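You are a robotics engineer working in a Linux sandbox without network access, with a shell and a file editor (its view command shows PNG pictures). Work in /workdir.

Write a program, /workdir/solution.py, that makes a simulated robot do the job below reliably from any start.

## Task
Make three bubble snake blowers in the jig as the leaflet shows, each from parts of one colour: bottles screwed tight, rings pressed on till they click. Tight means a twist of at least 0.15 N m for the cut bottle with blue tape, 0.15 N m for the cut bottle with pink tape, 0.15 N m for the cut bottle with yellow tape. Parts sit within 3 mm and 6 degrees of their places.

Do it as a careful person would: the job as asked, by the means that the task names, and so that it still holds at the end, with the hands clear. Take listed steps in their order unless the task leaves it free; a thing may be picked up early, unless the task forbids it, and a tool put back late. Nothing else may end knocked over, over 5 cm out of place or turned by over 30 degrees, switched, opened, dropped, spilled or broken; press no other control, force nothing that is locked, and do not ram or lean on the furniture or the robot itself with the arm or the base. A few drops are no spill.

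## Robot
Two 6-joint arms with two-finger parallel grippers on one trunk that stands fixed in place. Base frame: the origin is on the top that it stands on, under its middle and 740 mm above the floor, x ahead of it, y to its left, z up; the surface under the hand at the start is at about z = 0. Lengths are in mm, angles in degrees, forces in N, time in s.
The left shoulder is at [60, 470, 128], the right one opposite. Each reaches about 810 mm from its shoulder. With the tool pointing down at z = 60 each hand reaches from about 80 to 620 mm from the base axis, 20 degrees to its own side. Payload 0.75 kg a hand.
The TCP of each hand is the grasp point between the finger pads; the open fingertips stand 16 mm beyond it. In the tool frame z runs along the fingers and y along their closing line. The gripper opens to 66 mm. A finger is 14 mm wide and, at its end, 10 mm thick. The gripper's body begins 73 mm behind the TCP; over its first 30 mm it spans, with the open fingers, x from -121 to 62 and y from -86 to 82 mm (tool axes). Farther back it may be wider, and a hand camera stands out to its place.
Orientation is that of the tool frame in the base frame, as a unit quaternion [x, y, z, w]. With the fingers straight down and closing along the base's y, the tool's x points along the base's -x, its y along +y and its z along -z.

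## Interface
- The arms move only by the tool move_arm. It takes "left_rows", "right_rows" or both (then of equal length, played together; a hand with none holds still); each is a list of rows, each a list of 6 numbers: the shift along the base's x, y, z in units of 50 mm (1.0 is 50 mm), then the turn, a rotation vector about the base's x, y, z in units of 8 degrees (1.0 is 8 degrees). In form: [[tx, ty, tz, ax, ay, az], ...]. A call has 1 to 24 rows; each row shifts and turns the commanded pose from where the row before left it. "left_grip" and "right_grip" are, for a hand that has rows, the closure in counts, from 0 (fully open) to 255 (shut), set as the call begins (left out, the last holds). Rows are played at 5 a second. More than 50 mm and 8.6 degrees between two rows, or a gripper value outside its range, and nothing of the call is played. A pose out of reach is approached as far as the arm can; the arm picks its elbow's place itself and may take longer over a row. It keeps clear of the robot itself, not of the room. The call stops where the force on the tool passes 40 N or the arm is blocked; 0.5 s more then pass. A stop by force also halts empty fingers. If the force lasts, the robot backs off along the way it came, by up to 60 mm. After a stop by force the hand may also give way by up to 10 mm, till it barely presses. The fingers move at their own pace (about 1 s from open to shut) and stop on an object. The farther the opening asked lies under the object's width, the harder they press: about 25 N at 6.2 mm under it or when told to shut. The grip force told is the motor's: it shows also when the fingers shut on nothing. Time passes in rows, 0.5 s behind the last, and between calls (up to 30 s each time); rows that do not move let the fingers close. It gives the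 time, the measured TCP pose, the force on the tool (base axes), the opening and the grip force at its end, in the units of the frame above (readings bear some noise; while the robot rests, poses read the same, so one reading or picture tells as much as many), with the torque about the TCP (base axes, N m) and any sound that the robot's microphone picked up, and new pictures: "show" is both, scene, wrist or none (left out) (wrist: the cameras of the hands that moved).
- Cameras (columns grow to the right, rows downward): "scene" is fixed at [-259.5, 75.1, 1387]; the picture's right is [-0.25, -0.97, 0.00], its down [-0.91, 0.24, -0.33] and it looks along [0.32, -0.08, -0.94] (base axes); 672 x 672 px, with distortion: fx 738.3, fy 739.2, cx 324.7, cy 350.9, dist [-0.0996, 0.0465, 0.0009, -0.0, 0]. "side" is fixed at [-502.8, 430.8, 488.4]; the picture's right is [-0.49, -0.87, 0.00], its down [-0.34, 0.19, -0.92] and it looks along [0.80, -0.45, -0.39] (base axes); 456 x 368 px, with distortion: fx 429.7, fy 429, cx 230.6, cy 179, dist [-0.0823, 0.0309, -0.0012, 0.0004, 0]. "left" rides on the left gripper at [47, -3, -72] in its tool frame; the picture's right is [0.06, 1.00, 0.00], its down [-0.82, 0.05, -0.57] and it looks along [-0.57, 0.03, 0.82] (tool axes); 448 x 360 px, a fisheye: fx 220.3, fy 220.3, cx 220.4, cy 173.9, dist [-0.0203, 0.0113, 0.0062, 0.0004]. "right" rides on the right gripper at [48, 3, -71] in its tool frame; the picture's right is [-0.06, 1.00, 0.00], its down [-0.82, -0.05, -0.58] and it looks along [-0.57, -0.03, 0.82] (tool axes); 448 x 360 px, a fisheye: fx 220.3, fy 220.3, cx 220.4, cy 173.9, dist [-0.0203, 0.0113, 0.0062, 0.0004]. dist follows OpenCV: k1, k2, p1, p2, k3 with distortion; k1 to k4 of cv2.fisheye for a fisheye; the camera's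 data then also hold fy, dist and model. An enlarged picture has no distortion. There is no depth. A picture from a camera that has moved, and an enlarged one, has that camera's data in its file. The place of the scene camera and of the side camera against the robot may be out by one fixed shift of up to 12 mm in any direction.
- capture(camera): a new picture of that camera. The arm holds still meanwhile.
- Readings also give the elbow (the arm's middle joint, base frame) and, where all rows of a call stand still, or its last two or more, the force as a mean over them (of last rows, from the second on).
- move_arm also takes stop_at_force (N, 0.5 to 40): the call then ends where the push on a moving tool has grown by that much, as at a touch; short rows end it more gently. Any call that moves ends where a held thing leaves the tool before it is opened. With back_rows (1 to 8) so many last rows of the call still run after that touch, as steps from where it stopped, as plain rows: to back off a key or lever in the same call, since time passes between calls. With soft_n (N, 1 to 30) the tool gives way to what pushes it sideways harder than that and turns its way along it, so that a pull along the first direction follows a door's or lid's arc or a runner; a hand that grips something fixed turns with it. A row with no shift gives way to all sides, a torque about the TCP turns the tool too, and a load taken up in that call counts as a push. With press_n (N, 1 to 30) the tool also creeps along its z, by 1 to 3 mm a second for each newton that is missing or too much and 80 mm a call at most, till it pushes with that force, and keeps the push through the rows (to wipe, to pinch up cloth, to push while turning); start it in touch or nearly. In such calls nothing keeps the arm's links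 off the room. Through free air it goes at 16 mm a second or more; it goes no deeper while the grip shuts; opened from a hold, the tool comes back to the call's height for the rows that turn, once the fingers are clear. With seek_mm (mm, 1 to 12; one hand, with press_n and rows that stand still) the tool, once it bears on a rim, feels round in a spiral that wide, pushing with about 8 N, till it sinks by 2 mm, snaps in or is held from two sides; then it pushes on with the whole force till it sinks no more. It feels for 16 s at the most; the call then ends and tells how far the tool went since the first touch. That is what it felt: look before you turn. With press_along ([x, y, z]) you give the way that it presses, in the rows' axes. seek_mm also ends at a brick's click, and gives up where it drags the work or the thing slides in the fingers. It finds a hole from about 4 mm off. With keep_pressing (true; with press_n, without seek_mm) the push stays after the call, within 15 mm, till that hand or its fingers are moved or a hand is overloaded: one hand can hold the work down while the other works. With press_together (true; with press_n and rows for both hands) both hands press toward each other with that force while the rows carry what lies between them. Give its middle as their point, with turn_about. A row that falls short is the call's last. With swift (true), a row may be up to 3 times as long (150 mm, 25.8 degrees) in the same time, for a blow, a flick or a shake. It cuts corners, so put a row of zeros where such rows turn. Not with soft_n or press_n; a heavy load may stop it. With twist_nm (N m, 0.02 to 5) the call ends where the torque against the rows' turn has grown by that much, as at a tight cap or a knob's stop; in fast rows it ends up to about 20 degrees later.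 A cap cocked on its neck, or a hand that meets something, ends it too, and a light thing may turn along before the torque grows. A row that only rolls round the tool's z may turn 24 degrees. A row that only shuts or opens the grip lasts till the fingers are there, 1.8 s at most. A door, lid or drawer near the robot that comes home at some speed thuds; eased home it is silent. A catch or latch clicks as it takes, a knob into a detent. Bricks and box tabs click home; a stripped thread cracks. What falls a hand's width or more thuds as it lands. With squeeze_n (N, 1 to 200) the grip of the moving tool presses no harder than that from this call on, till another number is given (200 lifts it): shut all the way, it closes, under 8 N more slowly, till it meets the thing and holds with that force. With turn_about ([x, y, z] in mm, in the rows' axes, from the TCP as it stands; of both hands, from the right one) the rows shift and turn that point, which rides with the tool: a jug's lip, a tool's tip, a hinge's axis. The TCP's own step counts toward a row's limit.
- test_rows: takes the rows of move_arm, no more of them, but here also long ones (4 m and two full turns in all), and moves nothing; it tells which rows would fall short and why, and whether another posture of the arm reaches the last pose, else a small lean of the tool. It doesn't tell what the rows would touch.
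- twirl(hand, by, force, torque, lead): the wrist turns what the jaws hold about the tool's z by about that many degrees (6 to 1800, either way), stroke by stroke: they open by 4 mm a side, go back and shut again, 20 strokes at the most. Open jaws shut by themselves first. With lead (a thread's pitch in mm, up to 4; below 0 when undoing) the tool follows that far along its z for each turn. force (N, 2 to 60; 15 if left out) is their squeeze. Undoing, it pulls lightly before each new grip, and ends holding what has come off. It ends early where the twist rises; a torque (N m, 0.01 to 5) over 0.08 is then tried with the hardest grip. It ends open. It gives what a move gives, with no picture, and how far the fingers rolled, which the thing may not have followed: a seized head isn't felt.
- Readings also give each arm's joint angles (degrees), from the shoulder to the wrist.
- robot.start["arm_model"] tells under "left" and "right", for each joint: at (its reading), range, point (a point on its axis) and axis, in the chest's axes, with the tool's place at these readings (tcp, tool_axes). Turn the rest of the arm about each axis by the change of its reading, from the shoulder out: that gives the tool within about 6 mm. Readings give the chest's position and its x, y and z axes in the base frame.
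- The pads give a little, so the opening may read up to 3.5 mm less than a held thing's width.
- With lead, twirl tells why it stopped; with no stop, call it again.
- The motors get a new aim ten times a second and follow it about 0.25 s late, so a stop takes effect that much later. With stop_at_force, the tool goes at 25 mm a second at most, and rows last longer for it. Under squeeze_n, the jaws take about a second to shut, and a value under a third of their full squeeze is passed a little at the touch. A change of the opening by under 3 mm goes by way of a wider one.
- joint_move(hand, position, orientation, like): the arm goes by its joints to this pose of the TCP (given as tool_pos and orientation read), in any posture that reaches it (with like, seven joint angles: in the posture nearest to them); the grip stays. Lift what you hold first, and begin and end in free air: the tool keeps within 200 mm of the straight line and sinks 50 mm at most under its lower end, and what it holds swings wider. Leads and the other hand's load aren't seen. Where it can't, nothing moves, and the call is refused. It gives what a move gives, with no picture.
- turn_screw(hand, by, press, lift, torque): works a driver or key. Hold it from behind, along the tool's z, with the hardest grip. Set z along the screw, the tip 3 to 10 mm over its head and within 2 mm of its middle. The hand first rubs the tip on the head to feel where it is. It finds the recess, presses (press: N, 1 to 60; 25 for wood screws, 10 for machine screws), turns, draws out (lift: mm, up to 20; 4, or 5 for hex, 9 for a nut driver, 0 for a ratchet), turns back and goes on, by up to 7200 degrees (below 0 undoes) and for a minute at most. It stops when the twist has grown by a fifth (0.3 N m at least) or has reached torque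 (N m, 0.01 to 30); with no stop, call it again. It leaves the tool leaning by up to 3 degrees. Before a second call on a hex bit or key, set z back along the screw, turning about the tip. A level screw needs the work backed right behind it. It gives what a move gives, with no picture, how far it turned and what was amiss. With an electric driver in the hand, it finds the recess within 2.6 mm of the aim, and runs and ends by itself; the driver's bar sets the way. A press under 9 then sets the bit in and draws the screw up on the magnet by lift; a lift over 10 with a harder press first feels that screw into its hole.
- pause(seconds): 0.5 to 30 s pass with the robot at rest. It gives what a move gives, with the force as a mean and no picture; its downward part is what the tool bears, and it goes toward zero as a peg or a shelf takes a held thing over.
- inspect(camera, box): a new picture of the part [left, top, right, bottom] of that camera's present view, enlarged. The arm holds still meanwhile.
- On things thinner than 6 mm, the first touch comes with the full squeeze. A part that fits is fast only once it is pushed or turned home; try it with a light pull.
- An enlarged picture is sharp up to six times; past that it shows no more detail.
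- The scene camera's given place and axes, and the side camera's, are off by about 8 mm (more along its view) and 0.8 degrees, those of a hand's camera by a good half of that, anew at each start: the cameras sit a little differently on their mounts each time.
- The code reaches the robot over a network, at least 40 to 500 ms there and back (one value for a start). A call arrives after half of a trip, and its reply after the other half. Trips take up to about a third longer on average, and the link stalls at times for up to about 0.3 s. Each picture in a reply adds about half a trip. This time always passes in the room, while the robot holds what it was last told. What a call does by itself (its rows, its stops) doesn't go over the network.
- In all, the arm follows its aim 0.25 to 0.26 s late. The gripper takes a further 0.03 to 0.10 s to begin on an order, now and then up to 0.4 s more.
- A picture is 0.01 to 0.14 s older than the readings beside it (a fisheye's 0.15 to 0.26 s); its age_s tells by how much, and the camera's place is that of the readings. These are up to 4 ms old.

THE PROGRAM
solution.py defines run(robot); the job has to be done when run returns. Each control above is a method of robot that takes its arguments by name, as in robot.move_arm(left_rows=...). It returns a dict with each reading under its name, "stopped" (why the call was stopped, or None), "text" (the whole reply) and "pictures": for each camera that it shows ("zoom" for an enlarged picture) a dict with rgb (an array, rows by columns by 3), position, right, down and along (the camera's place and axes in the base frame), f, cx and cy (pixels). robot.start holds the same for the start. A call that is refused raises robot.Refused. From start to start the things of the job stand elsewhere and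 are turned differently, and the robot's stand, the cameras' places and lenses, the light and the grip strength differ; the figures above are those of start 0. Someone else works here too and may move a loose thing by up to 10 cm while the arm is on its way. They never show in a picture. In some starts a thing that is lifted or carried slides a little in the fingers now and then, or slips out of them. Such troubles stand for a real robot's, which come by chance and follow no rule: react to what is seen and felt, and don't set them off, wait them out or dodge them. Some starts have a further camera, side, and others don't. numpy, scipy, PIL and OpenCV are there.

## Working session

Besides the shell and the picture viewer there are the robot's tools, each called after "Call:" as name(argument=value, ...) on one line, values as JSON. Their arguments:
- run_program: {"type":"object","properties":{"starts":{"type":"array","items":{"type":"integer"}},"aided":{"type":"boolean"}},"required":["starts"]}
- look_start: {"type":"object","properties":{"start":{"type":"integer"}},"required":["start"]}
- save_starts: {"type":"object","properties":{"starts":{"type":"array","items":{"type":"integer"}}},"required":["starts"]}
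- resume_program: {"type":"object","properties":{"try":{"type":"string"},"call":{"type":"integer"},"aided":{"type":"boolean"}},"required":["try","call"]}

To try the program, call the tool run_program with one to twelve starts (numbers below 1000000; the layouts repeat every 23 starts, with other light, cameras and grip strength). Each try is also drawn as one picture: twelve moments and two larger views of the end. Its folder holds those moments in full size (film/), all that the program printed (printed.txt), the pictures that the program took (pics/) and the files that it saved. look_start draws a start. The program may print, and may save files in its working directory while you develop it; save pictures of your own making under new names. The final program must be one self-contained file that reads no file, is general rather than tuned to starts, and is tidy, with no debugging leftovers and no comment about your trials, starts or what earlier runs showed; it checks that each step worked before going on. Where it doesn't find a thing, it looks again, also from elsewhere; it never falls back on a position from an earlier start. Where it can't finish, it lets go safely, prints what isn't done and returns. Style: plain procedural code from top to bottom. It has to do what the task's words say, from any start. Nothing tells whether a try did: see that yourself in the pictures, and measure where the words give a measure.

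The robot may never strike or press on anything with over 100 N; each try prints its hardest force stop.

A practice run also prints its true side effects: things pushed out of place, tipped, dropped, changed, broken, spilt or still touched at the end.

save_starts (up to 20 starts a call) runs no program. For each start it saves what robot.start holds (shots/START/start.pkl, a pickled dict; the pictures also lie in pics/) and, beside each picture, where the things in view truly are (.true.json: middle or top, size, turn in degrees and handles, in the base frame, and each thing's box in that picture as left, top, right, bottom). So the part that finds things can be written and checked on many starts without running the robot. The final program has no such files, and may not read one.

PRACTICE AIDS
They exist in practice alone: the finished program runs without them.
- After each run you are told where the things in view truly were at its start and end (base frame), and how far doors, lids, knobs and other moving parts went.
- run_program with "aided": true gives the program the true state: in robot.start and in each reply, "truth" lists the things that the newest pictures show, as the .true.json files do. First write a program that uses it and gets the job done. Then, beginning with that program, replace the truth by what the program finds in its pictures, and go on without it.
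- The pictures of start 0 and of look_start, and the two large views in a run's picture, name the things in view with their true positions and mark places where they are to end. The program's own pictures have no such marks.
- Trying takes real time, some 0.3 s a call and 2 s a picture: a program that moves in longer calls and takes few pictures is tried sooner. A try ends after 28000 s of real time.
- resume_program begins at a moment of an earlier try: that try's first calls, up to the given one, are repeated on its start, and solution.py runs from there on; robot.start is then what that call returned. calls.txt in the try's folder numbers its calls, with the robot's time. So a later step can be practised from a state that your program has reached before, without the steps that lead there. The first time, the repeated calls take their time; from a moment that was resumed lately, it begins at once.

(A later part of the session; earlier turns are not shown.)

```bash
cd /workdir && cat src/f_motion.py src/g_plan.py
```

```text
# ---------------------------------------------------------------- keeping clear of things

LIMITS = np.array([[-165, -95, 20, -160, 8, -160], [165, 62, 150, 160, 121, 160]])
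LEVERS = np.array([8, 8, 7, 2.5, 3.5, 2])  # about how far the hand moves for a degree of each joint
# boxes round the hand as x, |y| and z ranges in the tool frame; the y of a finger counts from its inner face
FINGER_BOXES = np.array([[-4, 10, 0, 10, 0, 16], [-10, 17, 0, 15, -20, 0], [-19, 25, 0, 22, -42, -20], [-28, 31, 0, 28, -73, -42]])
BODY_BOXES = np.array([[-28, 28, 0, 86, -103, -73], [20, 63, 0, 16, -103, -70], [-121, -28, 0, 25, -142, -93],
                       [-36, 36, 0, 42, -230, -100]])


def skin(profile, step, margin=0.):
    """Points (x, y, z, margin) on the surface of a round body with an outline of (z, radius)."""
    outline = np.array([(profile[0][0], 0), *profile, (profile[-1][0], 0)], float)
    rings = [p for a, b in zip(outline, outline[1:]) for p in np.linspace(a, b, int(norm(b - a) / step) + 1, endpoint=False)]
    points = np.vstack([circle(radius, z, int(2 * np.pi * radius / step) + 1) for z, radius in rings])
    return np.c_[points, np.full(len(points), margin)]


def slab(low, high, step, margin=0.):
    """Points (x, y, z, margin) on the top and the sides of the solid between two oblongs."""
    faces = [high] + [[low[i], low[i - 1], high[i - 1], high[i]] for i in range(4)]
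    points = []
    for a, b, c, d in faces:
        across = int(norm(b - a) / step) + 2
        points.append(np.linspace(np.linspace(a, b, across), np.linspace(d, c, across), int(norm(d - a) / step) + 2).reshape(-1, 3))
    return np.c_[np.vstack(points), np.full(len(np.vstack(points)), margin)]


def moved(T, points):
    return np.c_[apply(T, points[:, :3]), points[:, 3]]


SKINS = {kind: skin(profile, 8) for kind, profile in PROFILES.items()}
ROBOT_SKIN = np.vstack([skin([(0, 52), (60, 48), (62, 34), (95, 34)], 14, 5),
                        moved(pose(rot([0, -14, 0]), [0, 0, 80]), skin([(0, 20), (500, 20)], 20, 14))] +
                       [moved(shift(60, y), skin([(0, 105), (14, 105), (15, 68), (80, 68), (81, 55), (165, 55)], 18, 8))
                        for y in (-SHOULDER[1], SHOULDER[1])])


def furniture_skin(job):
    sockets = [moved(shift(x), skin([(12, 28), (41.2, 28)], 8)) for x in SOCKETS.values()]
    pegs = [moved(shift(*peg['axis']), skin([(14, 8), (34, 8)], 8)) for peg in PEG_BOARD[1:]]
    return np.vstack([ROBOT_SKIN, moved(job['leaflet'], slab(LEAFLET[0]['low'], LEAFLET[0]['high'], 18, 7)),
                      moved(job['jig'], np.vstack([slab(JIG[0]['low'], JIG[0]['high'], 10, 1)] + sockets)),
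                      moved(job['peg board'], np.vstack([slab(PEG_BOARD[0]['low'], PEG_BOARD[0]['high'], 10, 1)] + pegs))])


def obstacles(job, *leave_out):
    return np.vstack([job['furniture']] + [moved(thing['T'], SKINS[thing['part'][0]]) for thing in job['things']
                                           if not any(thing is other for other in leave_out)])


def hand_room(tool, width, points):
    """The distance from the hand, open to width, to the nearest of the points or to the table."""
    boxes = np.vstack([FINGER_BOXES + np.array([0, 0, 1, 1, 0, 0]) * width / 2, BODY_BOXES])
    centres, halves = (boxes[:, 1::2] + boxes[:, ::2]) / 2, (boxes[:, 1::2] - boxes[:, ::2]) / 2
    up = tool[2, :3] * [1, -np.sign(tool[2, 1]), 1]
    table = (tool[2, 3] + centres @ up - halves @ np.abs(up)).min() + 5
    P = (points[:, :3] - tool[:3, 3]) @ tool[:3, :3]
    P[:, 1] = np.abs(P[:, 1])
    near = (P[:, 1] < 120) & (np.abs(P[:, 0] + 30) < 125) & (np.abs(P[:, 2] + 105) < 155)
    gaps = np.maximum(np.abs(P[near, None] - centres) - halves, 0)
    return min(table, (np.sqrt((gaps * gaps).sum(-1).min(1)) - points[near, 3]).min(initial=30))


def body_room(T, length, radius, points):
    """The distance from a cylinder along T's z to the nearest of the points."""
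    P = (points[:, :3] - T[:3, 3]) @ T[:3, :3]
    side = np.maximum(np.hypot(P[:, 0], P[:, 1]) - radius, 0)
    return (np.hypot(side, np.maximum(np.abs(P[:, 2] - length / 2) - length / 2, 0)) - points[:, 3]).min(initial=1e3)


def part_room(kind, T, points):
    return body_room(T, height_of(kind), max(radius for _, radius in PROFILES[kind]), points)


def arm_room(hand, q, width, points):
    """The least room round the hand and the forearm, the arm's own upper arm included."""
    upper, fore, tool = links(hand, q)
    own = np.c_[apply(upper, np.linspace(UP * 40, UP * 220, 7)), np.full(7, 32)]
    return min(hand_room(tool, width, np.vstack([points, own])), body_room(fore, FOREARM, 32, points[points[:, 2] > 60]))


def joints_for(arm, T):
    """The true joint angles that put the TCP at T, or None where the arm can't take them."""
    q = inverse(arm['hand'], T @ shift(*-tcp_offset(arm)))
    return q if q is not None and (q > LIMITS[0]).all() and (q < LIMITS[1]).all() else None


def tcp_offset(arm):
    return apply(arm['on_tool'] @ arm['mount'], arm['tcp']) if 'tcp' in arm else np.zeros(3)


def tool_of(arm):
    """Where the tool truly is."""
    return forward(arm['hand'], arm['q']) @ shift(*tcp_offset(arm))


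def home_of(hand):
    return inverse(hand, pointing([270, 480 * SIDE[hand], 250]))


def between(a, b, step):
    return np.linspace(a, b, int(norm((b - a) * LEVERS) / step) + 2)[1:]


def other_arm(job, arm):
    return next(other for other in job['arms'].values() if other is not arm)


def room_gauge(job, arm):
    """A function that gives, for joint angles, the room round an arm and round what it holds."""
    hand, held, other = arm['hand'], arm['held'], other_arm(job, arm)
    _, fore, tool = links(other['hand'], other['q'])
    points = np.vstack([obstacles(job, held), np.c_[apply(fore, np.linspace(0 * UP, FOREARM * UP, 6)), np.full(6, 50)],
                        np.c_[apply(tool, [[0, 0, -20], [-20, 0, -110]]), [70, 115]]])

    def room(q):
        gap = arm_room(hand, q, arm['width'], points)
        if held:
            T = forward(hand, q) @ arm['grip']
            gap = min(gap, part_room(held['part'][0], T, points), lowest(held['part'][0], T))
        return gap
    return room


def route(job, arm, goal):
    """Joint angles that lead to the goal with room for the arm and for what it holds."""
    hand, held, room = arm['hand'], arm['held'], room_gauge(job, arm)
    ends = [(q, room(q)) for q in (arm['q'], goal)]

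    def clear(q):
        return room(q) > min(22, *(gap - 2 + .12 * norm((q - end) * LEVERS) for end, gap in ends))

    nodes = [arm['q'], goal, home_of(hand)]
    for (q, _), rise, share in itertools.product(ends, (35, 90, 170), (0, .12, .3)):
        T = forward(hand, q)
        inward = (SHOULDER * [1, SIDE[hand], 1] - T[:3, 3]) * [share, share, 0]
        nodes.append(joints_for(arm, shift(*inward + UP * rise) @ T))
    nodes += [joints_for(arm, pointing([x, y * SIDE[hand], 300], heading * SIDE[hand], 15))
              for x, y, heading in itertools.product((180, 330), (120, 300), (-130, -50, 30))]
    nodes = np.array(nodes[:2] + [q for q in nodes[2:] if q is not None and clear(q)])
    cost = norm((nodes[:, None] - nodes) * LEVERS, axis=-1) + 30
    checked = {}
    while True:
        length, before = dijkstra(cost, indices=1, return_predecessors=True)
        if np.isinf(length[0]):
            raise RuntimeError('no free way for the %s arm' % hand)
        hops, node = [], 0
        while node != 1:
            hops.append((node, before[node]))
            node = before[node]
        for a, b in hops:
            if (a, b) not in checked:
                checked[a, b] = all(clear(q) for q in between(nodes[a], nodes[b], 20))
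            if not checked[a, b]:
                cost[a, b] = cost[b, a] = np.inf
                break
        else:
            return [q for a, b in hops for q in between(nodes[a], nodes[b], 30 if held else 42)]


# ---------------------------------------------------------------- moving

STILL = [0.] * 6


def play_at(q):
    """How far each joint's aim runs ahead of the joint when it moves; the shoulder's grows with its load."""
    return np.array([.12, np.clip(.47 + .013 * q[1], .3, .95), .45, .05, .08, .1])


def take_reading(job, reply):
    for hand, arm in job['arms'].items():
        arm.update(reply=reply, q=read_joints(reply, hand) + arm['offsets'], width=reply[hand + '_gripper_width'])
        if arm['held']:
            arm['held']['T'] = tool_of(arm) @ arm['grip']


def rows_for(arm, path):
    """Rows that lead the joints along a path, taking up each joint's play where it turns round."""
    rows, q = [], arm['q']
    for target in path:
        play = play_at(q)
        lead = np.where(np.abs(target - q) > .08, np.sign(target - q) * play, np.clip(arm['lead'], -play, play))
        A, B = (forward(arm['hand'], aim - arm['offsets']) for aim in (q + arm['lead'], target + lead))
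        row = np.r_[(B[:3, 3] - A[:3, 3]) / 50, rotvec(B[:3, :3] @ A[:3, :3].T) / 8]
        count = int(max(norm(row[:3]), norm(row[3:])) / .98) + 1
        rows += [(row / count).tolist()] * count
        q, arm['lead'] = target, lead
    return rows


def drive(job, paths, show=False, touching=False, **options):
    """Play a path of joint angles for each hand named; gives the last reply.

    In free air, a miss is made up for in later moves. In touch it is not, so the push stays bounded."""
    arms = [job['arms'][hand] for hand in paths]
    rows = {arm['hand'] + '_rows': rows_for(arm, paths[arm['hand']]) for arm in arms}
    count = max(1, max(map(len, rows.values())) + 2 * show)
    for first in range(0, count, 24):
        last = min(first + 24, count)
        reply = job['robot'].move_arm(**{key: (value + [STILL] * count)[first:last] for key, value in rows.items()},
                                      show='wrist' if show and last == count else 'none', **options)
        job['heard'] += str(reply.get('heard') or '')
        if reply['stopped']:
            break
    goals = [(paths[arm['hand']] or [arm['q']])[-1] for arm in arms]
    take_reading(job, reply)
    for arm, goal in zip(arms, goals):
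        limit = 0 if reply['stopped'] else np.inf if touching else play_at(goal)
        arm['lead'] = np.clip(arm['lead'] + goal - arm['q'], -limit, limit)
    if reply['stopped'] and 'torque' not in reply['stopped']:
        job['upset'] = True
        raise RuntimeError(reply['stopped'])
    return reply


def reaching(arm, T):
    """The joint angles for a tool pose that is at most a little outside the planned range."""
    q = inverse(arm['hand'], T @ shift(*-tcp_offset(arm)))
    if q is None:
        raise RuntimeError('out of reach of the %s arm' % arm['hand'])
    return q


def line_to(arm, goal, step):
    """Joint angles along the straight line from the tool's pose to the goal."""
    start = tool_of(arm)
    way = np.r_[goal[:3, 3] - start[:3, 3], rotvec(goal[:3, :3] @ start[:3, :3].T)]
    count = int(max(norm(way[:3]), 2 * norm(way[3:])) / step) + 1
    return [reaching(arm, nudge(start, way * k / count, start[:3, 3])) for k in range(1, count + 1)]


def glide(job, arm, goal, step=10., **options):
    return drive(job, {arm['hand']: line_to(arm, goal, step)}, **options)


def settle(job, arm, goal, point=(0, 0, 0), within=.8):
    """Come down in ever shorter steps till a point that rides with the tool is where the goal puts it.

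    The hand turns back up only where it is far too low, which keeps the joints' play taken up."""
    for _ in range(9):
        miss = apply(tool_of(arm), point) - apply(goal, point)
        twist = norm(rotvec(goal[:3, :3] @ tool_of(arm)[:3, :3].T))
        if miss[2] < -2 - 2 * within:
            glide(job, arm, shift(z=10) @ goal, 7)
        elif max(norm(miss[:2]), twist / 1.2, miss[2] / 1.3) < within:
            return True
        else:
            glide(job, arm, shift(z=min(miss[2], .25 * miss[2])) @ goal, 7)
    return False


def travel(job, arm, goal, **options):
    """Go by a free way to the tool pose or the joint angles goal."""
    q = goal if np.ndim(goal) == 1 else reaching(arm, goal)
    return drive(job, {arm['hand']: route(job, arm, q)}, **options)


def vantage(job, arm, tool, pivot):
    """A tool pose to look from: leaned about the pivot as far as the reach calls for, and raised till it has room."""
    room, axis = room_gauge(job, arm), unit(np.cross(UP, SHOULDER * [1, SIDE[arm['hand']], 1] - pivot))
    for rise, angle in itertools.product(range(0, 140, 15), range(0, 50, 4)):
        q = joints_for(arm, nudge(tool, np.r_[rise * UP, angle * axis], pivot))
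        if q is not None and q[2] > 35 and room(q) > 12:
            return q
    raise RuntimeError('no place for the %s hand to look from' % arm['hand'])


def set_fingers(job, arm, width, squeeze=200, **options):
    counts = int(np.clip(round(255 * (1 - width / 66)), 0, 255))
    return drive(job, {arm['hand']: []}, touching=True, squeeze_n=squeeze, **{arm['hand'] + '_grip': counts}, **options)


def look(job, arm, reply=None):
    """The hand camera's view: from a reply that holds its picture, or else a new one."""
    if not (reply and arm['hand'] in (reply.get('pictures') or ())):
        reply = job['robot'].capture(camera=arm['hand'])
    view = hand_view(arm, arm['reply'], reply['pictures'][arm['hand']])
    if 'tcp' in arm:
        arm['on_tool'] = view['on_tool']
        mask_fingers(arm, view)
    return view


# ---------------------------------------------------------------- choosing hands, grasps and resting places

WIDTHS = {'mouthpiece': 35.4, 'valve': 15., 'bottle': 48., 'hood': 54., 'ring': 59.}
GRIP_HEIGHTS = {'mouthpiece': [40.5], 'valve': [22], 'bottle': [96, 68], 'hood': [11], 'ring': [7.5]}
RISES = {'mouthpiece': 48, 'valve': 40, 'bottle': 42, 'hood': 36, 'ring': 36}  # straight way down to a part or a place
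BEARERS = {'valve': 'mouthpiece', 'bottle': 'mouthpiece', 'hood': 'bottle', 'ring': 'hood'}
SEATS = {'mouthpiece': 12.6, 'valve': 30, 'bottle': 31.7, 'hood': 96, 'ring': 11}  # above the origin of the bearer
PADS = np.array([3.2, 0, 11])  # in the tool frame
HEADINGS = np.arange(0, 360, 20)
NO_MOVE = dict(cost=np.inf)
TILTS = [0, 15, -15, 30, -30, 45, -45, 60, -60, 75]


def part_for(kind, colour):
    return kind, 'orange' if kind == 'valve' else colour


def placed(job, kind, colour):
    """The part of a kind that sits in the blower of a colour, or None."""
    return next((thing for thing in job['things'] if thing['socket'] == colour and thing['part'][0] == kind), None)


def seat_of(job, kind, colour):
    bearer = placed(job, BEARERS.get(kind), colour)
    return (bearer['T'] if bearer else job['jig'] @ shift(SOCKETS[colour])) @ shift(z=SEATS[kind])


def opening_for(kind):
    return min(66., WIDTHS[kind] + 18)


def grasp_of(height, tilt, heading):
    """A tool pose in a part's frame, with the middle of the pads on the part's axis."""
    return pointing(UP * height, heading, tilt) @ shift(*-PADS)


def strain(arm, kind, tool, points):
    """How awkward it is to come straight down to a tool pose with open fingers; infinite where it can't be done."""
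    if tool[2, 2] > -.2 or abs(tool[2, 1]) > .45:
        return np.inf
    path = [joints_for(arm, shift(z=rise) @ tool) for rise in np.linspace(0, RISES[kind], 4)]
    if any(q is None for q in path):
        return np.inf
    room = 12.
    for q in path:
        room = min(room, arm_room(arm['hand'], q, opening_for(kind), points))
        if room < 1:
            return np.inf
    _, _, elbow, roll, pitch, twist = np.abs(path[0])
    return (12 / room + (max(0, 55 - elbow) / 15) ** 2 + (roll / 70) ** 2 + (twist / 170) ** 2 + max(0, 25 - pitch) / 10
            + ((180 - lean(tool)) / 30) ** 2 + 20 * tool[2, 1] ** 2)


def place_at(T, points, socket=None):
    """A pose of a part among obstacles, with room to remember how awkward its grasps are."""
    return dict(T=T, points=points, socket=socket, strains={})


def strains_at(place, arm, kind, height, tilt):
    key = arm['hand'], height, tilt
    if key not in place['strains']:
        barred = place['socket'] and kind == 'bottle' and (tilt, height) != (0, GRIP_HEIGHTS[kind][0])
        place['strains'][key] = np.array([np.inf if barred else strain(arm, kind, place['T'] @ grasp_of(height, tilt, heading), place['points'])
                                          for heading in HEADINGS])
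    return place['strains'][key]


def best_move(job, kind, start, goal):
    """The best way for one hand to take a part from one place to another."""
    best = NO_MOVE
    turns = HEADINGS - HEADINGS[:, None]
    for tilt, height, arm in itertools.product(TILTS, GRIP_HEIGHTS[kind], job['arms'].values()):
        if (tilt / 30) ** 2 + 2 > best['cost']:
            break
        picks = strains_at(start, arm, kind, height, tilt)
        if np.isinf(picks).all():
            continue
        costs = picks[:, None] + strains_at(goal, arm, kind, height, tilt) + (height != GRIP_HEIGHTS[kind][0])
        if kind == 'mouthpiece' and goal['socket']:
            costs[turns % 60 != 0] = np.inf
        i, j = np.unravel_index(costs.argmin(), costs.shape)
        if costs[i, j] < best['cost']:
            best = dict(cost=costs[i, j], arm=arm, grasp=grasp_of(height, tilt, HEADINGS[i]),
                        goal=goal['T'] @ spin(turns[i, j]), socket=goal['socket'])
    return best


def cheapest(moves):
    return min(moves, key=lambda move: move['cost'], default=NO_MOVE)


def resting_places(kind, points):
    """Free places on the table, some that suit each hand and some that suit both."""
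    spots = mesh(np.arange(120, 481, 15), np.arange(-420, 421, 15)).reshape(-1, 2)
    tree = cKDTree(points[points[:, 2] < 200, :2])
    room = tree.query(spots)[0] - WIDTHS[kind] / 2
    left, right = (norm(spots - SHOULDER[:2] * [1, s], axis=1) for s in SIDE.values())
    places = []
    for reach, count in ((np.maximum(left, right), 3), (np.abs(left - 350), 2), (np.abs(right - 350), 2)):
        score = np.where(room > 18, reach - 2 * np.minimum(room, 70), np.inf)
        for _ in range(count):
            if np.isfinite(score.min()):
                spot = spots[score.argmin()]
                places.append(place_at(shift(*spot), points))
                score[norm(spots - spot, axis=1) < 70] = np.inf
    return places


def pinned(thing, points):
    """Whether something lies on an upright thing."""
    kind = thing['part'][0]
    above = thing['T'] @ shift(z=height_of(kind) + 2)
    return lean(thing['T']) < 10 and body_room(above, RISES[kind], WIDTHS[kind] / 2 - 4, points) < 1


def seat_for(job, thing, colour):
    """The place in the blower of a colour that a thing is to take."""
    stack = [other for other in job['things'] if other['socket'] == colour]
    return place_at(seat_of(job, thing['part'][0], colour), obstacles(job, thing, *stack), colour)


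def direct_move(job, thing, colour):
    """The move that takes an upright thing straight to the blower of a colour."""
    points = obstacles(job, thing)
    if lean(thing['T']) > 25 or pinned(thing, points):
        return NO_MOVE
    return dict(best_move(job, thing['part'][0], place_at(thing['T'], points), seat_for(job, thing, colour)), thing=thing)


def resting_move(job, thing, colour=None):
    """The move that stands a thing on the table: out of the way, or on its way to the blower of a colour."""
    kind, points = thing['part'][0], obstacles(job, thing)
    start, seat, best = place_at(thing['T'], points), colour and seat_for(job, thing, colour), NO_MOVE
    for place in [] if pinned(thing, points) else resting_places(kind, obstacles(job)):
        move = dict(best_move(job, kind, start, place), thing=thing)
        if seat and move['cost'] + 4 < best['cost']:
            move['cost'] += 2 + best_move(job, kind, place, seat)['cost']
            best = cheapest([best, move])
        elif not seat:
            best = cheapest([best, move])
    return best


def gap_to(thing, point):
    """The distance, seen from above, from a point to a thing."""
    return norm(apply(thing['T'], SKINS[thing['part'][0]][:, :3])[:, :2] - point[:2], axis=1).min()


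def plan(job, steps):
    """The next move toward one of the steps: to a blower, to a better place, or clearing the way."""
    loose = [thing for thing in job['things'] if not thing['socket']]
    sockets = {colour: seat_of(job, kind, colour)[:3, 3] for kind, colour in steps}
    pairs = [(thing, colour) for kind, colour in steps for thing in loose if thing['part'] == part_for(kind, colour)]
    free = [(thing, colour) for thing, colour in pairs
            if all(gap_to(other, sockets[colour]) > 32 for other in loose if other is not thing)]
    best = cheapest(direct_move(job, *pair) for pair in free)
    for pair in free:
        if best['cost'] > 10:
            best = cheapest([best, resting_move(job, *pair)])
            if not best.get('socket') and best['cost'] < 25:
                break
    spots = [spot for thing, colour in pairs for spot in (centre_of(thing), sockets[colour])]
    gaps = [min((gap_to(other, spot) for spot in spots if norm(spot - centre_of(other)) > 1), default=np.inf) for other in loose]
    for i in np.argsort(gaps):
        if np.isinf(best['cost']) and gaps[i] < 90:
            best = resting_move(job, loose[i])
    if np.isinf(best['cost']):
        raise RuntimeError('no way to take a %s to its place' % steps[0][0])
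    return best
```

```bash
cd /workdir && cat src/h_survey.py src/i_skills.py src/j_job.py
```

```text
# ---------------------------------------------------------------- surveying the table

# x, y and heading of the left hand's views; the right hand's mirror them
STATIONS = [(330, 540, 80), (420, 380, -5), (400, 170, -30), (170, 170, 0), (280, 90, -90), (330, 330, -90), (260, 400, -160)]
OTHER_STATIONS = [(400, 480, 30), (380, 260, 50), (330, 130, 10), (200, 130, -45), (380, 150, -135), (240, 270, -60), (300, 520, 140)]


def new_job(robot):
    arms = {hand: dict(hand=hand, offsets=np.zeros(6), mount=np.eye(4), lead=np.zeros(6), held=None) for hand in SIDE}
    job = dict(robot=robot, arms=arms, things=[], heard='', upset=False, lost=None)
    take_reading(job, robot.start)
    return job


def tour(job, stations, height):
    """Both hands' views from high over the table. The hands take turns in the middle."""
    views = []
    for pair in list(zip(stations, stations[2:] + stations[:2])) + [None]:
        paths = {}
        for i, (hand, arm) in enumerate(job['arms'].items()):
            goal = home_of(hand)
            if pair:
                x, y, heading = pair[i]
                goal = inverse(hand, pointing([x, y * SIDE[hand], height], heading * SIDE[hand]))
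            paths[hand] = list(between(arm['q'], goal, 45))
        reply = drive(job, paths, show=bool(pair))
        if pair:
            views += [look(job, arm, reply) for arm in job['arms'].values()]
    return views


def survey(job):
    """Calibrate the arms and find the jig, the peg board, the leaflet and the parts."""
    arms = job['arms']
    views = tour(job, STATIONS, 235)
    for hand, arm in arms.items():
        own = [view for view in views if view['hand'] == hand]
        arm['lens'] = dict(own[0], cache={})
        find_fingers(arm, own)
        for view in own:
            mask_fingers(arm, view)
    calibrate(arms, views)
    take_reading(job, arms['left']['reply'])
    (job['jig'], _), (job['peg board'], _) = find_boards(views)
    job['leaflet'] = find_leaflet(views)
    job['furniture'] = furniture_skin(job)
    job['things'] = find_parts(views, PARTS, [])
    if missing(job):
        job['things'] = find_parts(views + tour(job, OTHER_STATIONS, 235), PARTS, [])


def look_round(job, arm, point):
    """One hand's views of the surroundings of a point, from up to three sides."""
    views, ahead = [], bearing(point - SHOULDER * [1, SIDE[arm['hand']], 1])
    for heading in ahead + np.array([-70, 0, 70]):
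        tool = shift(*point[:2]) @ spin(heading) @ pointing([-90, 0, 195])
        try:
            views.append(look(job, arm, travel(job, arm, vantage(job, arm, tool, tool[:3, 3]), show=True)))
        except RuntimeError:
            continue
    return views


def go_home(job):
    for arm in sorted(job['arms'].values(), key=lambda arm: norm((arm['q'] - home_of(arm['hand'])) * LEVERS), reverse=True):
        send_home(job, arm)


def send_home(job, arm):
    if norm((arm['q'] - home_of(arm['hand'])) * LEVERS) > 60:
        travel(job, arm, home_of(arm['hand']))


def forget(job, thing):
    job['things'] = [other for other in job['things'] if other is not thing]


def missing(job):
    parts = list(PARTS)
    for thing in job['things']:
        parts.remove(thing['part'])
    return parts


def search(job):
    """Look for the parts whose places aren't known: near where one was lost, then all over the table.

    After a fall or a bump, all loose parts are looked for anew."""
    if job['lost'] and not job['upset']:
        job['things'] += find_parts(look_round(job, *job['lost']), missing(job), job['things'])
    views = []
    for stations in (STATIONS, OTHER_STATIONS):
        if missing(job) or job['upset']:
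            go_home(job)
            views += tour(job, stations, 235)
            fitted = [thing for thing in job['things'] if thing['socket']]
            job.update(things=fitted, upset=False)
            job['things'] = fitted + find_parts(views, missing(job), fitted)
    job['lost'] = None


# ---------------------------------------------------------------- looking closely

def camera_of(arm):
    return forward(arm['hand'], arm['q']) @ arm['on_tool'] @ arm['mount']


def zoom(job, arm, point, radius):
    """The hand camera's enlarged view of what lies within radius of a point."""
    lens = dict(arm['lens'], T=camera_of(arm))
    size = np.array(lens['blind'].shape[::-1])
    half = np.clip(radius * scale_at(lens, point), 35, size.min() / 2 - 1)
    centre = np.clip(project(lens, point), half, size - 1 - half)
    reply = job['robot'].inspect(camera=arm['hand'], box=[int(edge) for edge in np.r_[centre - half, centre + half]])
    view = hand_view(arm, arm['reply'], reply['pictures']['zoom'])
    arm['on_tool'] = view['on_tool']
    mask_fingers(arm, view)
    return view


def behind(solids):
    """A test for points that any of the (shape, pose) pairs hides."""
    def hidden(view, X):
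        hits = [first_hit(shape, apply(inv(T), eye_of(view)), apply(inv(T), X), -.3)[0] for shape, T in solids]
        return np.min(hits, axis=0) < .99
    return hidden


def socket_shape(colour):
    return [solid for solid in JIG[1:] if abs(solid['low'][:, 0].mean() - SOCKETS[colour]) < 1]


def behind_blower(job, thing):
    """A test for the points of a fitted part that its socket or the other parts of its blower hide."""
    return behind([(socket_shape(thing['socket']), job['jig'])] +
                  [(SHAPES[other['part']], other['T']) for other in job['things']
                   if other['socket'] == thing['socket'] and other is not thing and other['part'][0] != 'bottle'])


def outline_of(thing):
    """Solids that hold a whole thing."""
    kind = thing['part'][0]
    return [tube(50, 116, 24, ''), tube(0, 50, 14, '', top=24)] if kind == 'bottle' else SHAPES[thing['part']]


def refit(job, arm, thing, spread, reach, hidden=None):
    """Measure a thing's pose again from close by; False if it isn't there."""
    shape, ribbed = SHAPES[thing['part']], thing['part'][0] == 'bottle'
    middle, extent = (UP * 85, 30) if ribbed else middle_of(shape)
    view = zoom(job, arm, apply(thing['T'], middle), 1.1 * extent + reach + 4)
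    if arm['held'] and arm['held'] is not thing:
        mask_out(view, outline_of(arm['held']), arm['held']['T'], 3)
    T, support = fit([view], shape + RIBS * ribbed, thing['T'], spread, reach, hidden)
    if overlap(view, shape, T)[0] + support < .65:
        return False
    thing['T'] = T
    return True


def measure_in_hand(job, arm):
    """Find how the held part lies in the fingers."""
    thing, pads = arm['held'], apply(tool_of(arm), [[0, 24, 8], [0, -24, 8]])

    def dented(_, X):
        return norm(X[:, None] - pads, axis=-1).min(1) < 24

    hidden = dented if thing['part'][0] == 'bottle' else None
    if not (holding(arm) and refit(job, arm, thing, [2, 2, 2, 1, 1, 3], 5, hidden)):
        raise RuntimeError('the %s has slipped in the fingers' % name_of(thing))
    arm['grip'] = inv(tool_of(arm)) @ thing['T']


# ---------------------------------------------------------------- picking up and putting down

SQUEEZES = {'mouthpiece': 20, 'valve': 12, 'bottle': 10, 'hood': 12, 'ring': 20}
ENTRIES = {'mouthpiece': 25, 'valve': 19, 'bottle': 29, 'hood': 25, 'ring': 16}  # how far above its seat a part is free


def name_of(thing):
    return '%s %s' % thing['part'][::-1]


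def holding(arm):
    return arm['held'] is not None and -7 < arm['width'] - WIDTHS[arm['held']['part'][0]] < 2.5


def lose(job, arm, thing):
    """Note that a thing's place is no longer known."""
    forget(job, thing)
    job['lost'] = arm, centre_of(thing)


def pick(job, move):
    """Look at a thing from just above and lift it; False if it has shifted so far that the move needs new thought."""
    arm, thing = move['arm'], move['thing']
    kind, planned = thing['part'][0], thing['T']
    send_home(job, other_arm(job, arm))
    set_fingers(job, arm, opening_for(kind))
    travel(job, arm, shift(z=RISES[kind]) @ planned @ move['grasp'])
    slack = .3 if lean(planned) < 1e-3 else 3
    if not refit(job, arm, thing, [5, 5, 2, slack, slack, 5 if slack < 1 else 3], 7):
        lose(job, arm, thing)
        raise RuntimeError('the %s is not where it was' % name_of(thing))
    tool = thing['T'] @ move['grasp']
    if norm(centre_of(thing) - centre_of(dict(thing, T=planned))) > 8:
        thing['T'] = tidied(thing['T'])
        return False
    settle(job, arm, shift(z=RISES[kind] - 12) @ tool, within=3)
    settle(job, arm, tool, within=1.3)
    arm.update(held=thing, grip=inv(tool_of(arm)) @ thing['T'])
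    if norm(tool_of(arm)[:3, 3] - tool[:3, 3]) > 5:
        raise RuntimeError('the fingers did not get down round the %s' % name_of(thing))
    set_fingers(job, arm, 0, SQUEEZES[kind])
    if not holding(arm):
        raise RuntimeError('the fingers did not close on the %s' % name_of(thing))
    glide(job, arm, shift(z=RISES[kind]) @ tool, 8)
    return True


def let_go(job, arm):
    """Ease off, open the fingers and lift the hand."""
    kind = arm['held']['part'][0]
    drive(job, {arm['hand']: [arm['q']]}, touching=True)
    arm['held'], tool = None, tool_of(arm)
    set_fingers(job, arm, min(66, max(WIDTHS[kind], arm['width']) + 12))
    glide(job, arm, shift(z=RISES[kind]) @ tool, 8)


def bring_over(job, arm, seat, height):
    """Measure the held part over its seat, and hold it at a height above it."""
    kind = arm['held']['part'][0]
    travel(job, arm, shift(z=RISES[kind] - 2) @ seat @ inv(arm['grip']))
    measure_in_hand(job, arm)
    settle(job, arm, shift(z=height) @ seat @ inv(arm['grip']), arm['grip'][:3, 3])


def lower(job, arm, seat, height):
    """Aim the held part at a height over its seat; gives the height it has got to."""
    glide(job, arm, shift(z=height) @ seat @ inv(arm['grip']), 3, touching=True)
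    return arm['held']['T'][2, 3] - seat[2, 3]


def stands_at(job, arm, thing, seat):
    """Look whether a thing that was let go of is at its seat."""
    thing['T'] = seat
    if not refit(job, arm, thing, [3, 3, 3, 2, 2, 4], 6, behind_blower(job, thing) if thing['socket'] else None):
        lose(job, arm, thing)
        return False
    middle = centre_of(dict(thing, T=seat))
    miss = norm(np.cross(centre_of(thing) - middle, unit(middle - camera_of(arm)[:3, 3])))
    upright = lean(thing['T']) < 5
    thing['T'] = tidied(thing['T'])
    return upright and miss < 3.5


def set_down(job, arm, place):
    """Stand the held part on the table."""
    thing = arm['held']
    bring_over(job, arm, place, 10)
    for height in (3, -3):
        lower(job, arm, place, height)
    place = levelled(thing['T'])
    place[2, 3] = 0
    let_go(job, arm)
    stands_at(job, arm, thing, place)


# ---------------------------------------------------------------- screwing a bottle in

ROLL = 140  # how far the wrist rolls to either side
PRESS = dict(press_n=4, press_along=[0, 0, -1])  # keeps the mouthpiece down in its socket


def roll_left(hand, q):
    """How far the wrist can still roll clockwise."""
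    return ROLL + SIDE[hand] * q[5]


def twist_of(arm):
    """The torque against a clockwise turn of the hand."""
    return -read_pose(arm['reply'], arm['hand'])[:3, 2] @ arm['reply'][arm['hand'] + '_ft_torque']


def upright_at(arm, point, angle=0.):
    """The pose of the upright hand with its pads at a point, turned clockwise by an angle."""
    return pointing(point, bearing(-tool_of(arm)[:3, 0]) - angle) @ shift(*-PADS)


def turn(job, arm, seat, angle, step, **options):
    """Turn the hand clockwise about the axis of a seat, at its present height."""
    point = np.r_[seat[:2, 3], apply(tool_of(arm), PADS)[2]]
    angles = np.linspace(0, angle, int(np.ceil(abs(angle) / step)) + 1)[1:]
    return drive(job, {arm['hand']: [reaching(arm, upright_at(arm, point, a)) for a in angles]}, **options)


def open_wide(job, arm):
    """Opening ends the push of a pressing hand, and with it the aim's lead."""
    arm['held'] = None
    set_fingers(job, arm, 62)
    arm['lead'] = np.zeros(6)


def wind_back(job, arm, bottle, seat):
    """Take a new grip on the bottle with the wrist at the start of its roll."""
    point = apply(seat, UP * (GRIP_HEIGHTS['bottle'][0] + 2))
    open_wide(job, arm)
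    glide(job, arm, upright_at(arm, point + 12 * UP))
    turn(job, arm, seat, roll_left(arm['hand'], arm['q']) - 2 * ROLL, 8)
    settle(job, arm, upright_at(arm, point), within=1.5)
    arm.update(held=bottle, grip=inv(tool_of(arm)) @ seat)
    set_fingers(job, arm, 0, SQUEEZES['bottle'])
    if not holding(arm):
        raise RuntimeError('the fingers did not close on the %s' % name_of(bottle))


def tighten(job, arm, seat):
    """Turn on in small steps; True once the twist has twice been well over what is asked.

    The light squeeze lets the fingers slip before the thread would strip."""
    twists = [0.]
    while len(twists) < 9 and roll_left(arm['hand'], arm['q']) > -14:
        turn(job, arm, seat, 2, 1, **PRESS)
        twists.append(twist_of(arm))
        if min(twists[-2:]) > .2:
            return True
    return False


def screw(job, arm, seat):
    """Turn the held bottle down its thread, stroke by stroke, till it is tight."""
    bottle, turned = arm['held'], 0.
    for _ in range(30):
        if roll_left(arm['hand'], arm['q']) < 12:
            wind_back(job, arm, bottle, seat)
        before = roll_left(arm['hand'], arm['q'])
        reply = turn(job, arm, seat, min(before, 100), 5, twist_nm=.2, **PRESS)
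        tight = (reply['stopped'] or twist_of(arm) > .15) and tighten(job, arm, seat)
        turned += before - roll_left(arm['hand'], arm['q'])
        if tight or turned > 1400:
            break
    print('%s: turned by %.0f degrees, to a twist of %.2f N m' % (name_of(bottle), turned, twist_of(arm)))
    return bool(tight)


# ---------------------------------------------------------------- fitting a part

def sight_seat(job, arm, colour, goal):
    """Look past the held part at what it goes onto; gives its seat."""
    held = arm['held']
    kind = held['part'][0]
    bearer = placed(job, BEARERS.get(kind), colour)
    tool = goal @ inv(arm['grip'])
    aside = unit(tool[:3, 0] * [1, 1, 0]) * {'valve': 20, 'mouthpiece': 30}.get(kind, 42)
    travel(job, arm, vantage(job, arm, shift(*UP * (ENTRIES[kind] + 30) - aside) @ tool, goal[:3, 3]))
    if not bearer:
        view = zoom(job, arm, goal[:3, 3] + UP * 20, 42)
        mask_out(view, outline_of(held), held['T'], 3)
        jig, _ = fit([view], socket_shape(colour), job['jig'], [3, 3, 2, .2, .2, .4], 5)
        return jig @ inv(job['jig']) @ goal
    if not refit(job, arm, bearer, [3, 3, 2, .3, .3, 3], 5, behind_blower(job, bearer)):
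        raise RuntimeError('the %s is not to be seen in the jig' % name_of(bearer))
    bearer['T'] = levelled(bearer['T'])
    return shift(*seat_of(job, kind, colour)[:3, 3] - goal[:3, 3]) @ goal


def push_home(job, arm, seat):
    """Lower the held part onto its seat; gives whether it went home."""
    kind = arm['held']['part'][0]
    if kind == 'mouthpiece':
        lower(job, arm, seat, 11)
        return lower(job, arm, seat, -3) < 4 or lower(job, arm, seat, -8) < 4
    if kind == 'valve':
        return lower(job, arm, seat, 2) < 5 or lower(job, arm, seat, -2) < 5
    if kind == 'bottle':
        lower(job, arm, seat, 12)
        return lower(job, arm, seat, 3) < 9.5 or lower(job, arm, seat, -2) < 9.5
    if kind == 'hood':
        lower(job, arm, seat, 12)
        return lower(job, arm, seat, 0) < 5 or lower(job, arm, seat, -5) < 5
    job['heard'] = ''
    for height in (6, 0, -4, -9, -16):
        lower(job, arm, seat, height)
        if 'snap' in job['heard'] or 'click' in job['heard']:
            return True
    return False


def install(job, move):
    """Fit the held part to its blower, and check it."""
    arm, thing, colour, goal = move['arm'], move['thing'], move['socket'], move['goal']
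    kind = thing['part'][0]
    if kind == 'bottle':
        goal = goal @ spin(2 * ROLL - roll_left(arm['hand'], reaching(arm, goal @ move['grasp'])))
    for _ in range(3):
        seat = sight_seat(job, arm, colour, goal)
        bring_over(job, arm, seat, ENTRIES[kind])
        if push_home(job, arm, seat) and (kind != 'bottle' or screw(job, arm, seat)):
            break
        glide(job, arm, shift(z=RISES[kind]) @ seat @ inv(arm['grip']), 6)
    else:
        raise RuntimeError('the %s does not go home' % name_of(thing))
    thing['socket'] = colour
    if kind == 'bottle':
        open_wide(job, arm)
        glide(job, arm, upright_at(arm, apply(seat, UP * 150)), 8)
    else:
        let_go(job, arm)
    if not stands_at(job, arm, thing, seat):
        print('the %s does not sit right' % name_of(thing))


# ---------------------------------------------------------------- the job

def put_away(job, arm):
    """Stand the held part at the free place that suits its grip best."""
    kind, points = arm['held']['part'][0], obstacles(job, arm['held'])
    places = [place['T'] @ spin(heading) for place in resting_places(kind, points) for heading in HEADINGS]
    set_down(job, arm, min(places, key=lambda T: strain(arm, kind, T @ inv(arm['grip']), points)))


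def recover(job):
    """Free the hands after a mishap, and find out where things are now."""
    for arm in job['arms'].values():
        thing = arm['held']
        if holding(arm):
            put_away(job, arm)
        elif thing:
            lose(job, arm, thing)
            let_go(job, arm)
    if missing(job) or job['upset']:
        search(job)


def open_steps(job, colours):
    """The steps of the leaflet's earliest stage that is not done for all these colours."""
    stages = ([(kind, colour) for colour in colours if not placed(job, kind, colour)] for kind in PROFILES)
    return next(filter(None, stages), [])


def assemble(job):
    mishaps = 0
    while open_steps(job, SOCKETS) and mishaps < 8:
        try:
            recover(job)
            move = plan(job, open_steps(job, SOCKETS))
            if not pick(job, move):
                continue
            if move['socket']:
                install(job, move)
            else:
                set_down(job, move['arm'], move['goal'])
        except RuntimeError as trouble:
            print(trouble)
            mishaps += 1


def run(robot):
    job = new_job(robot)
    survey(job)
    assemble(job)
    go_home(job)
    undone = ['%s %s' % (colour, kind) for kind in PROFILES for colour in SOCKETS if not placed(job, kind, colour)]
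    print('Not done: ' + ', '.join(undone) if undone else 'All three blowers are assembled.')
```

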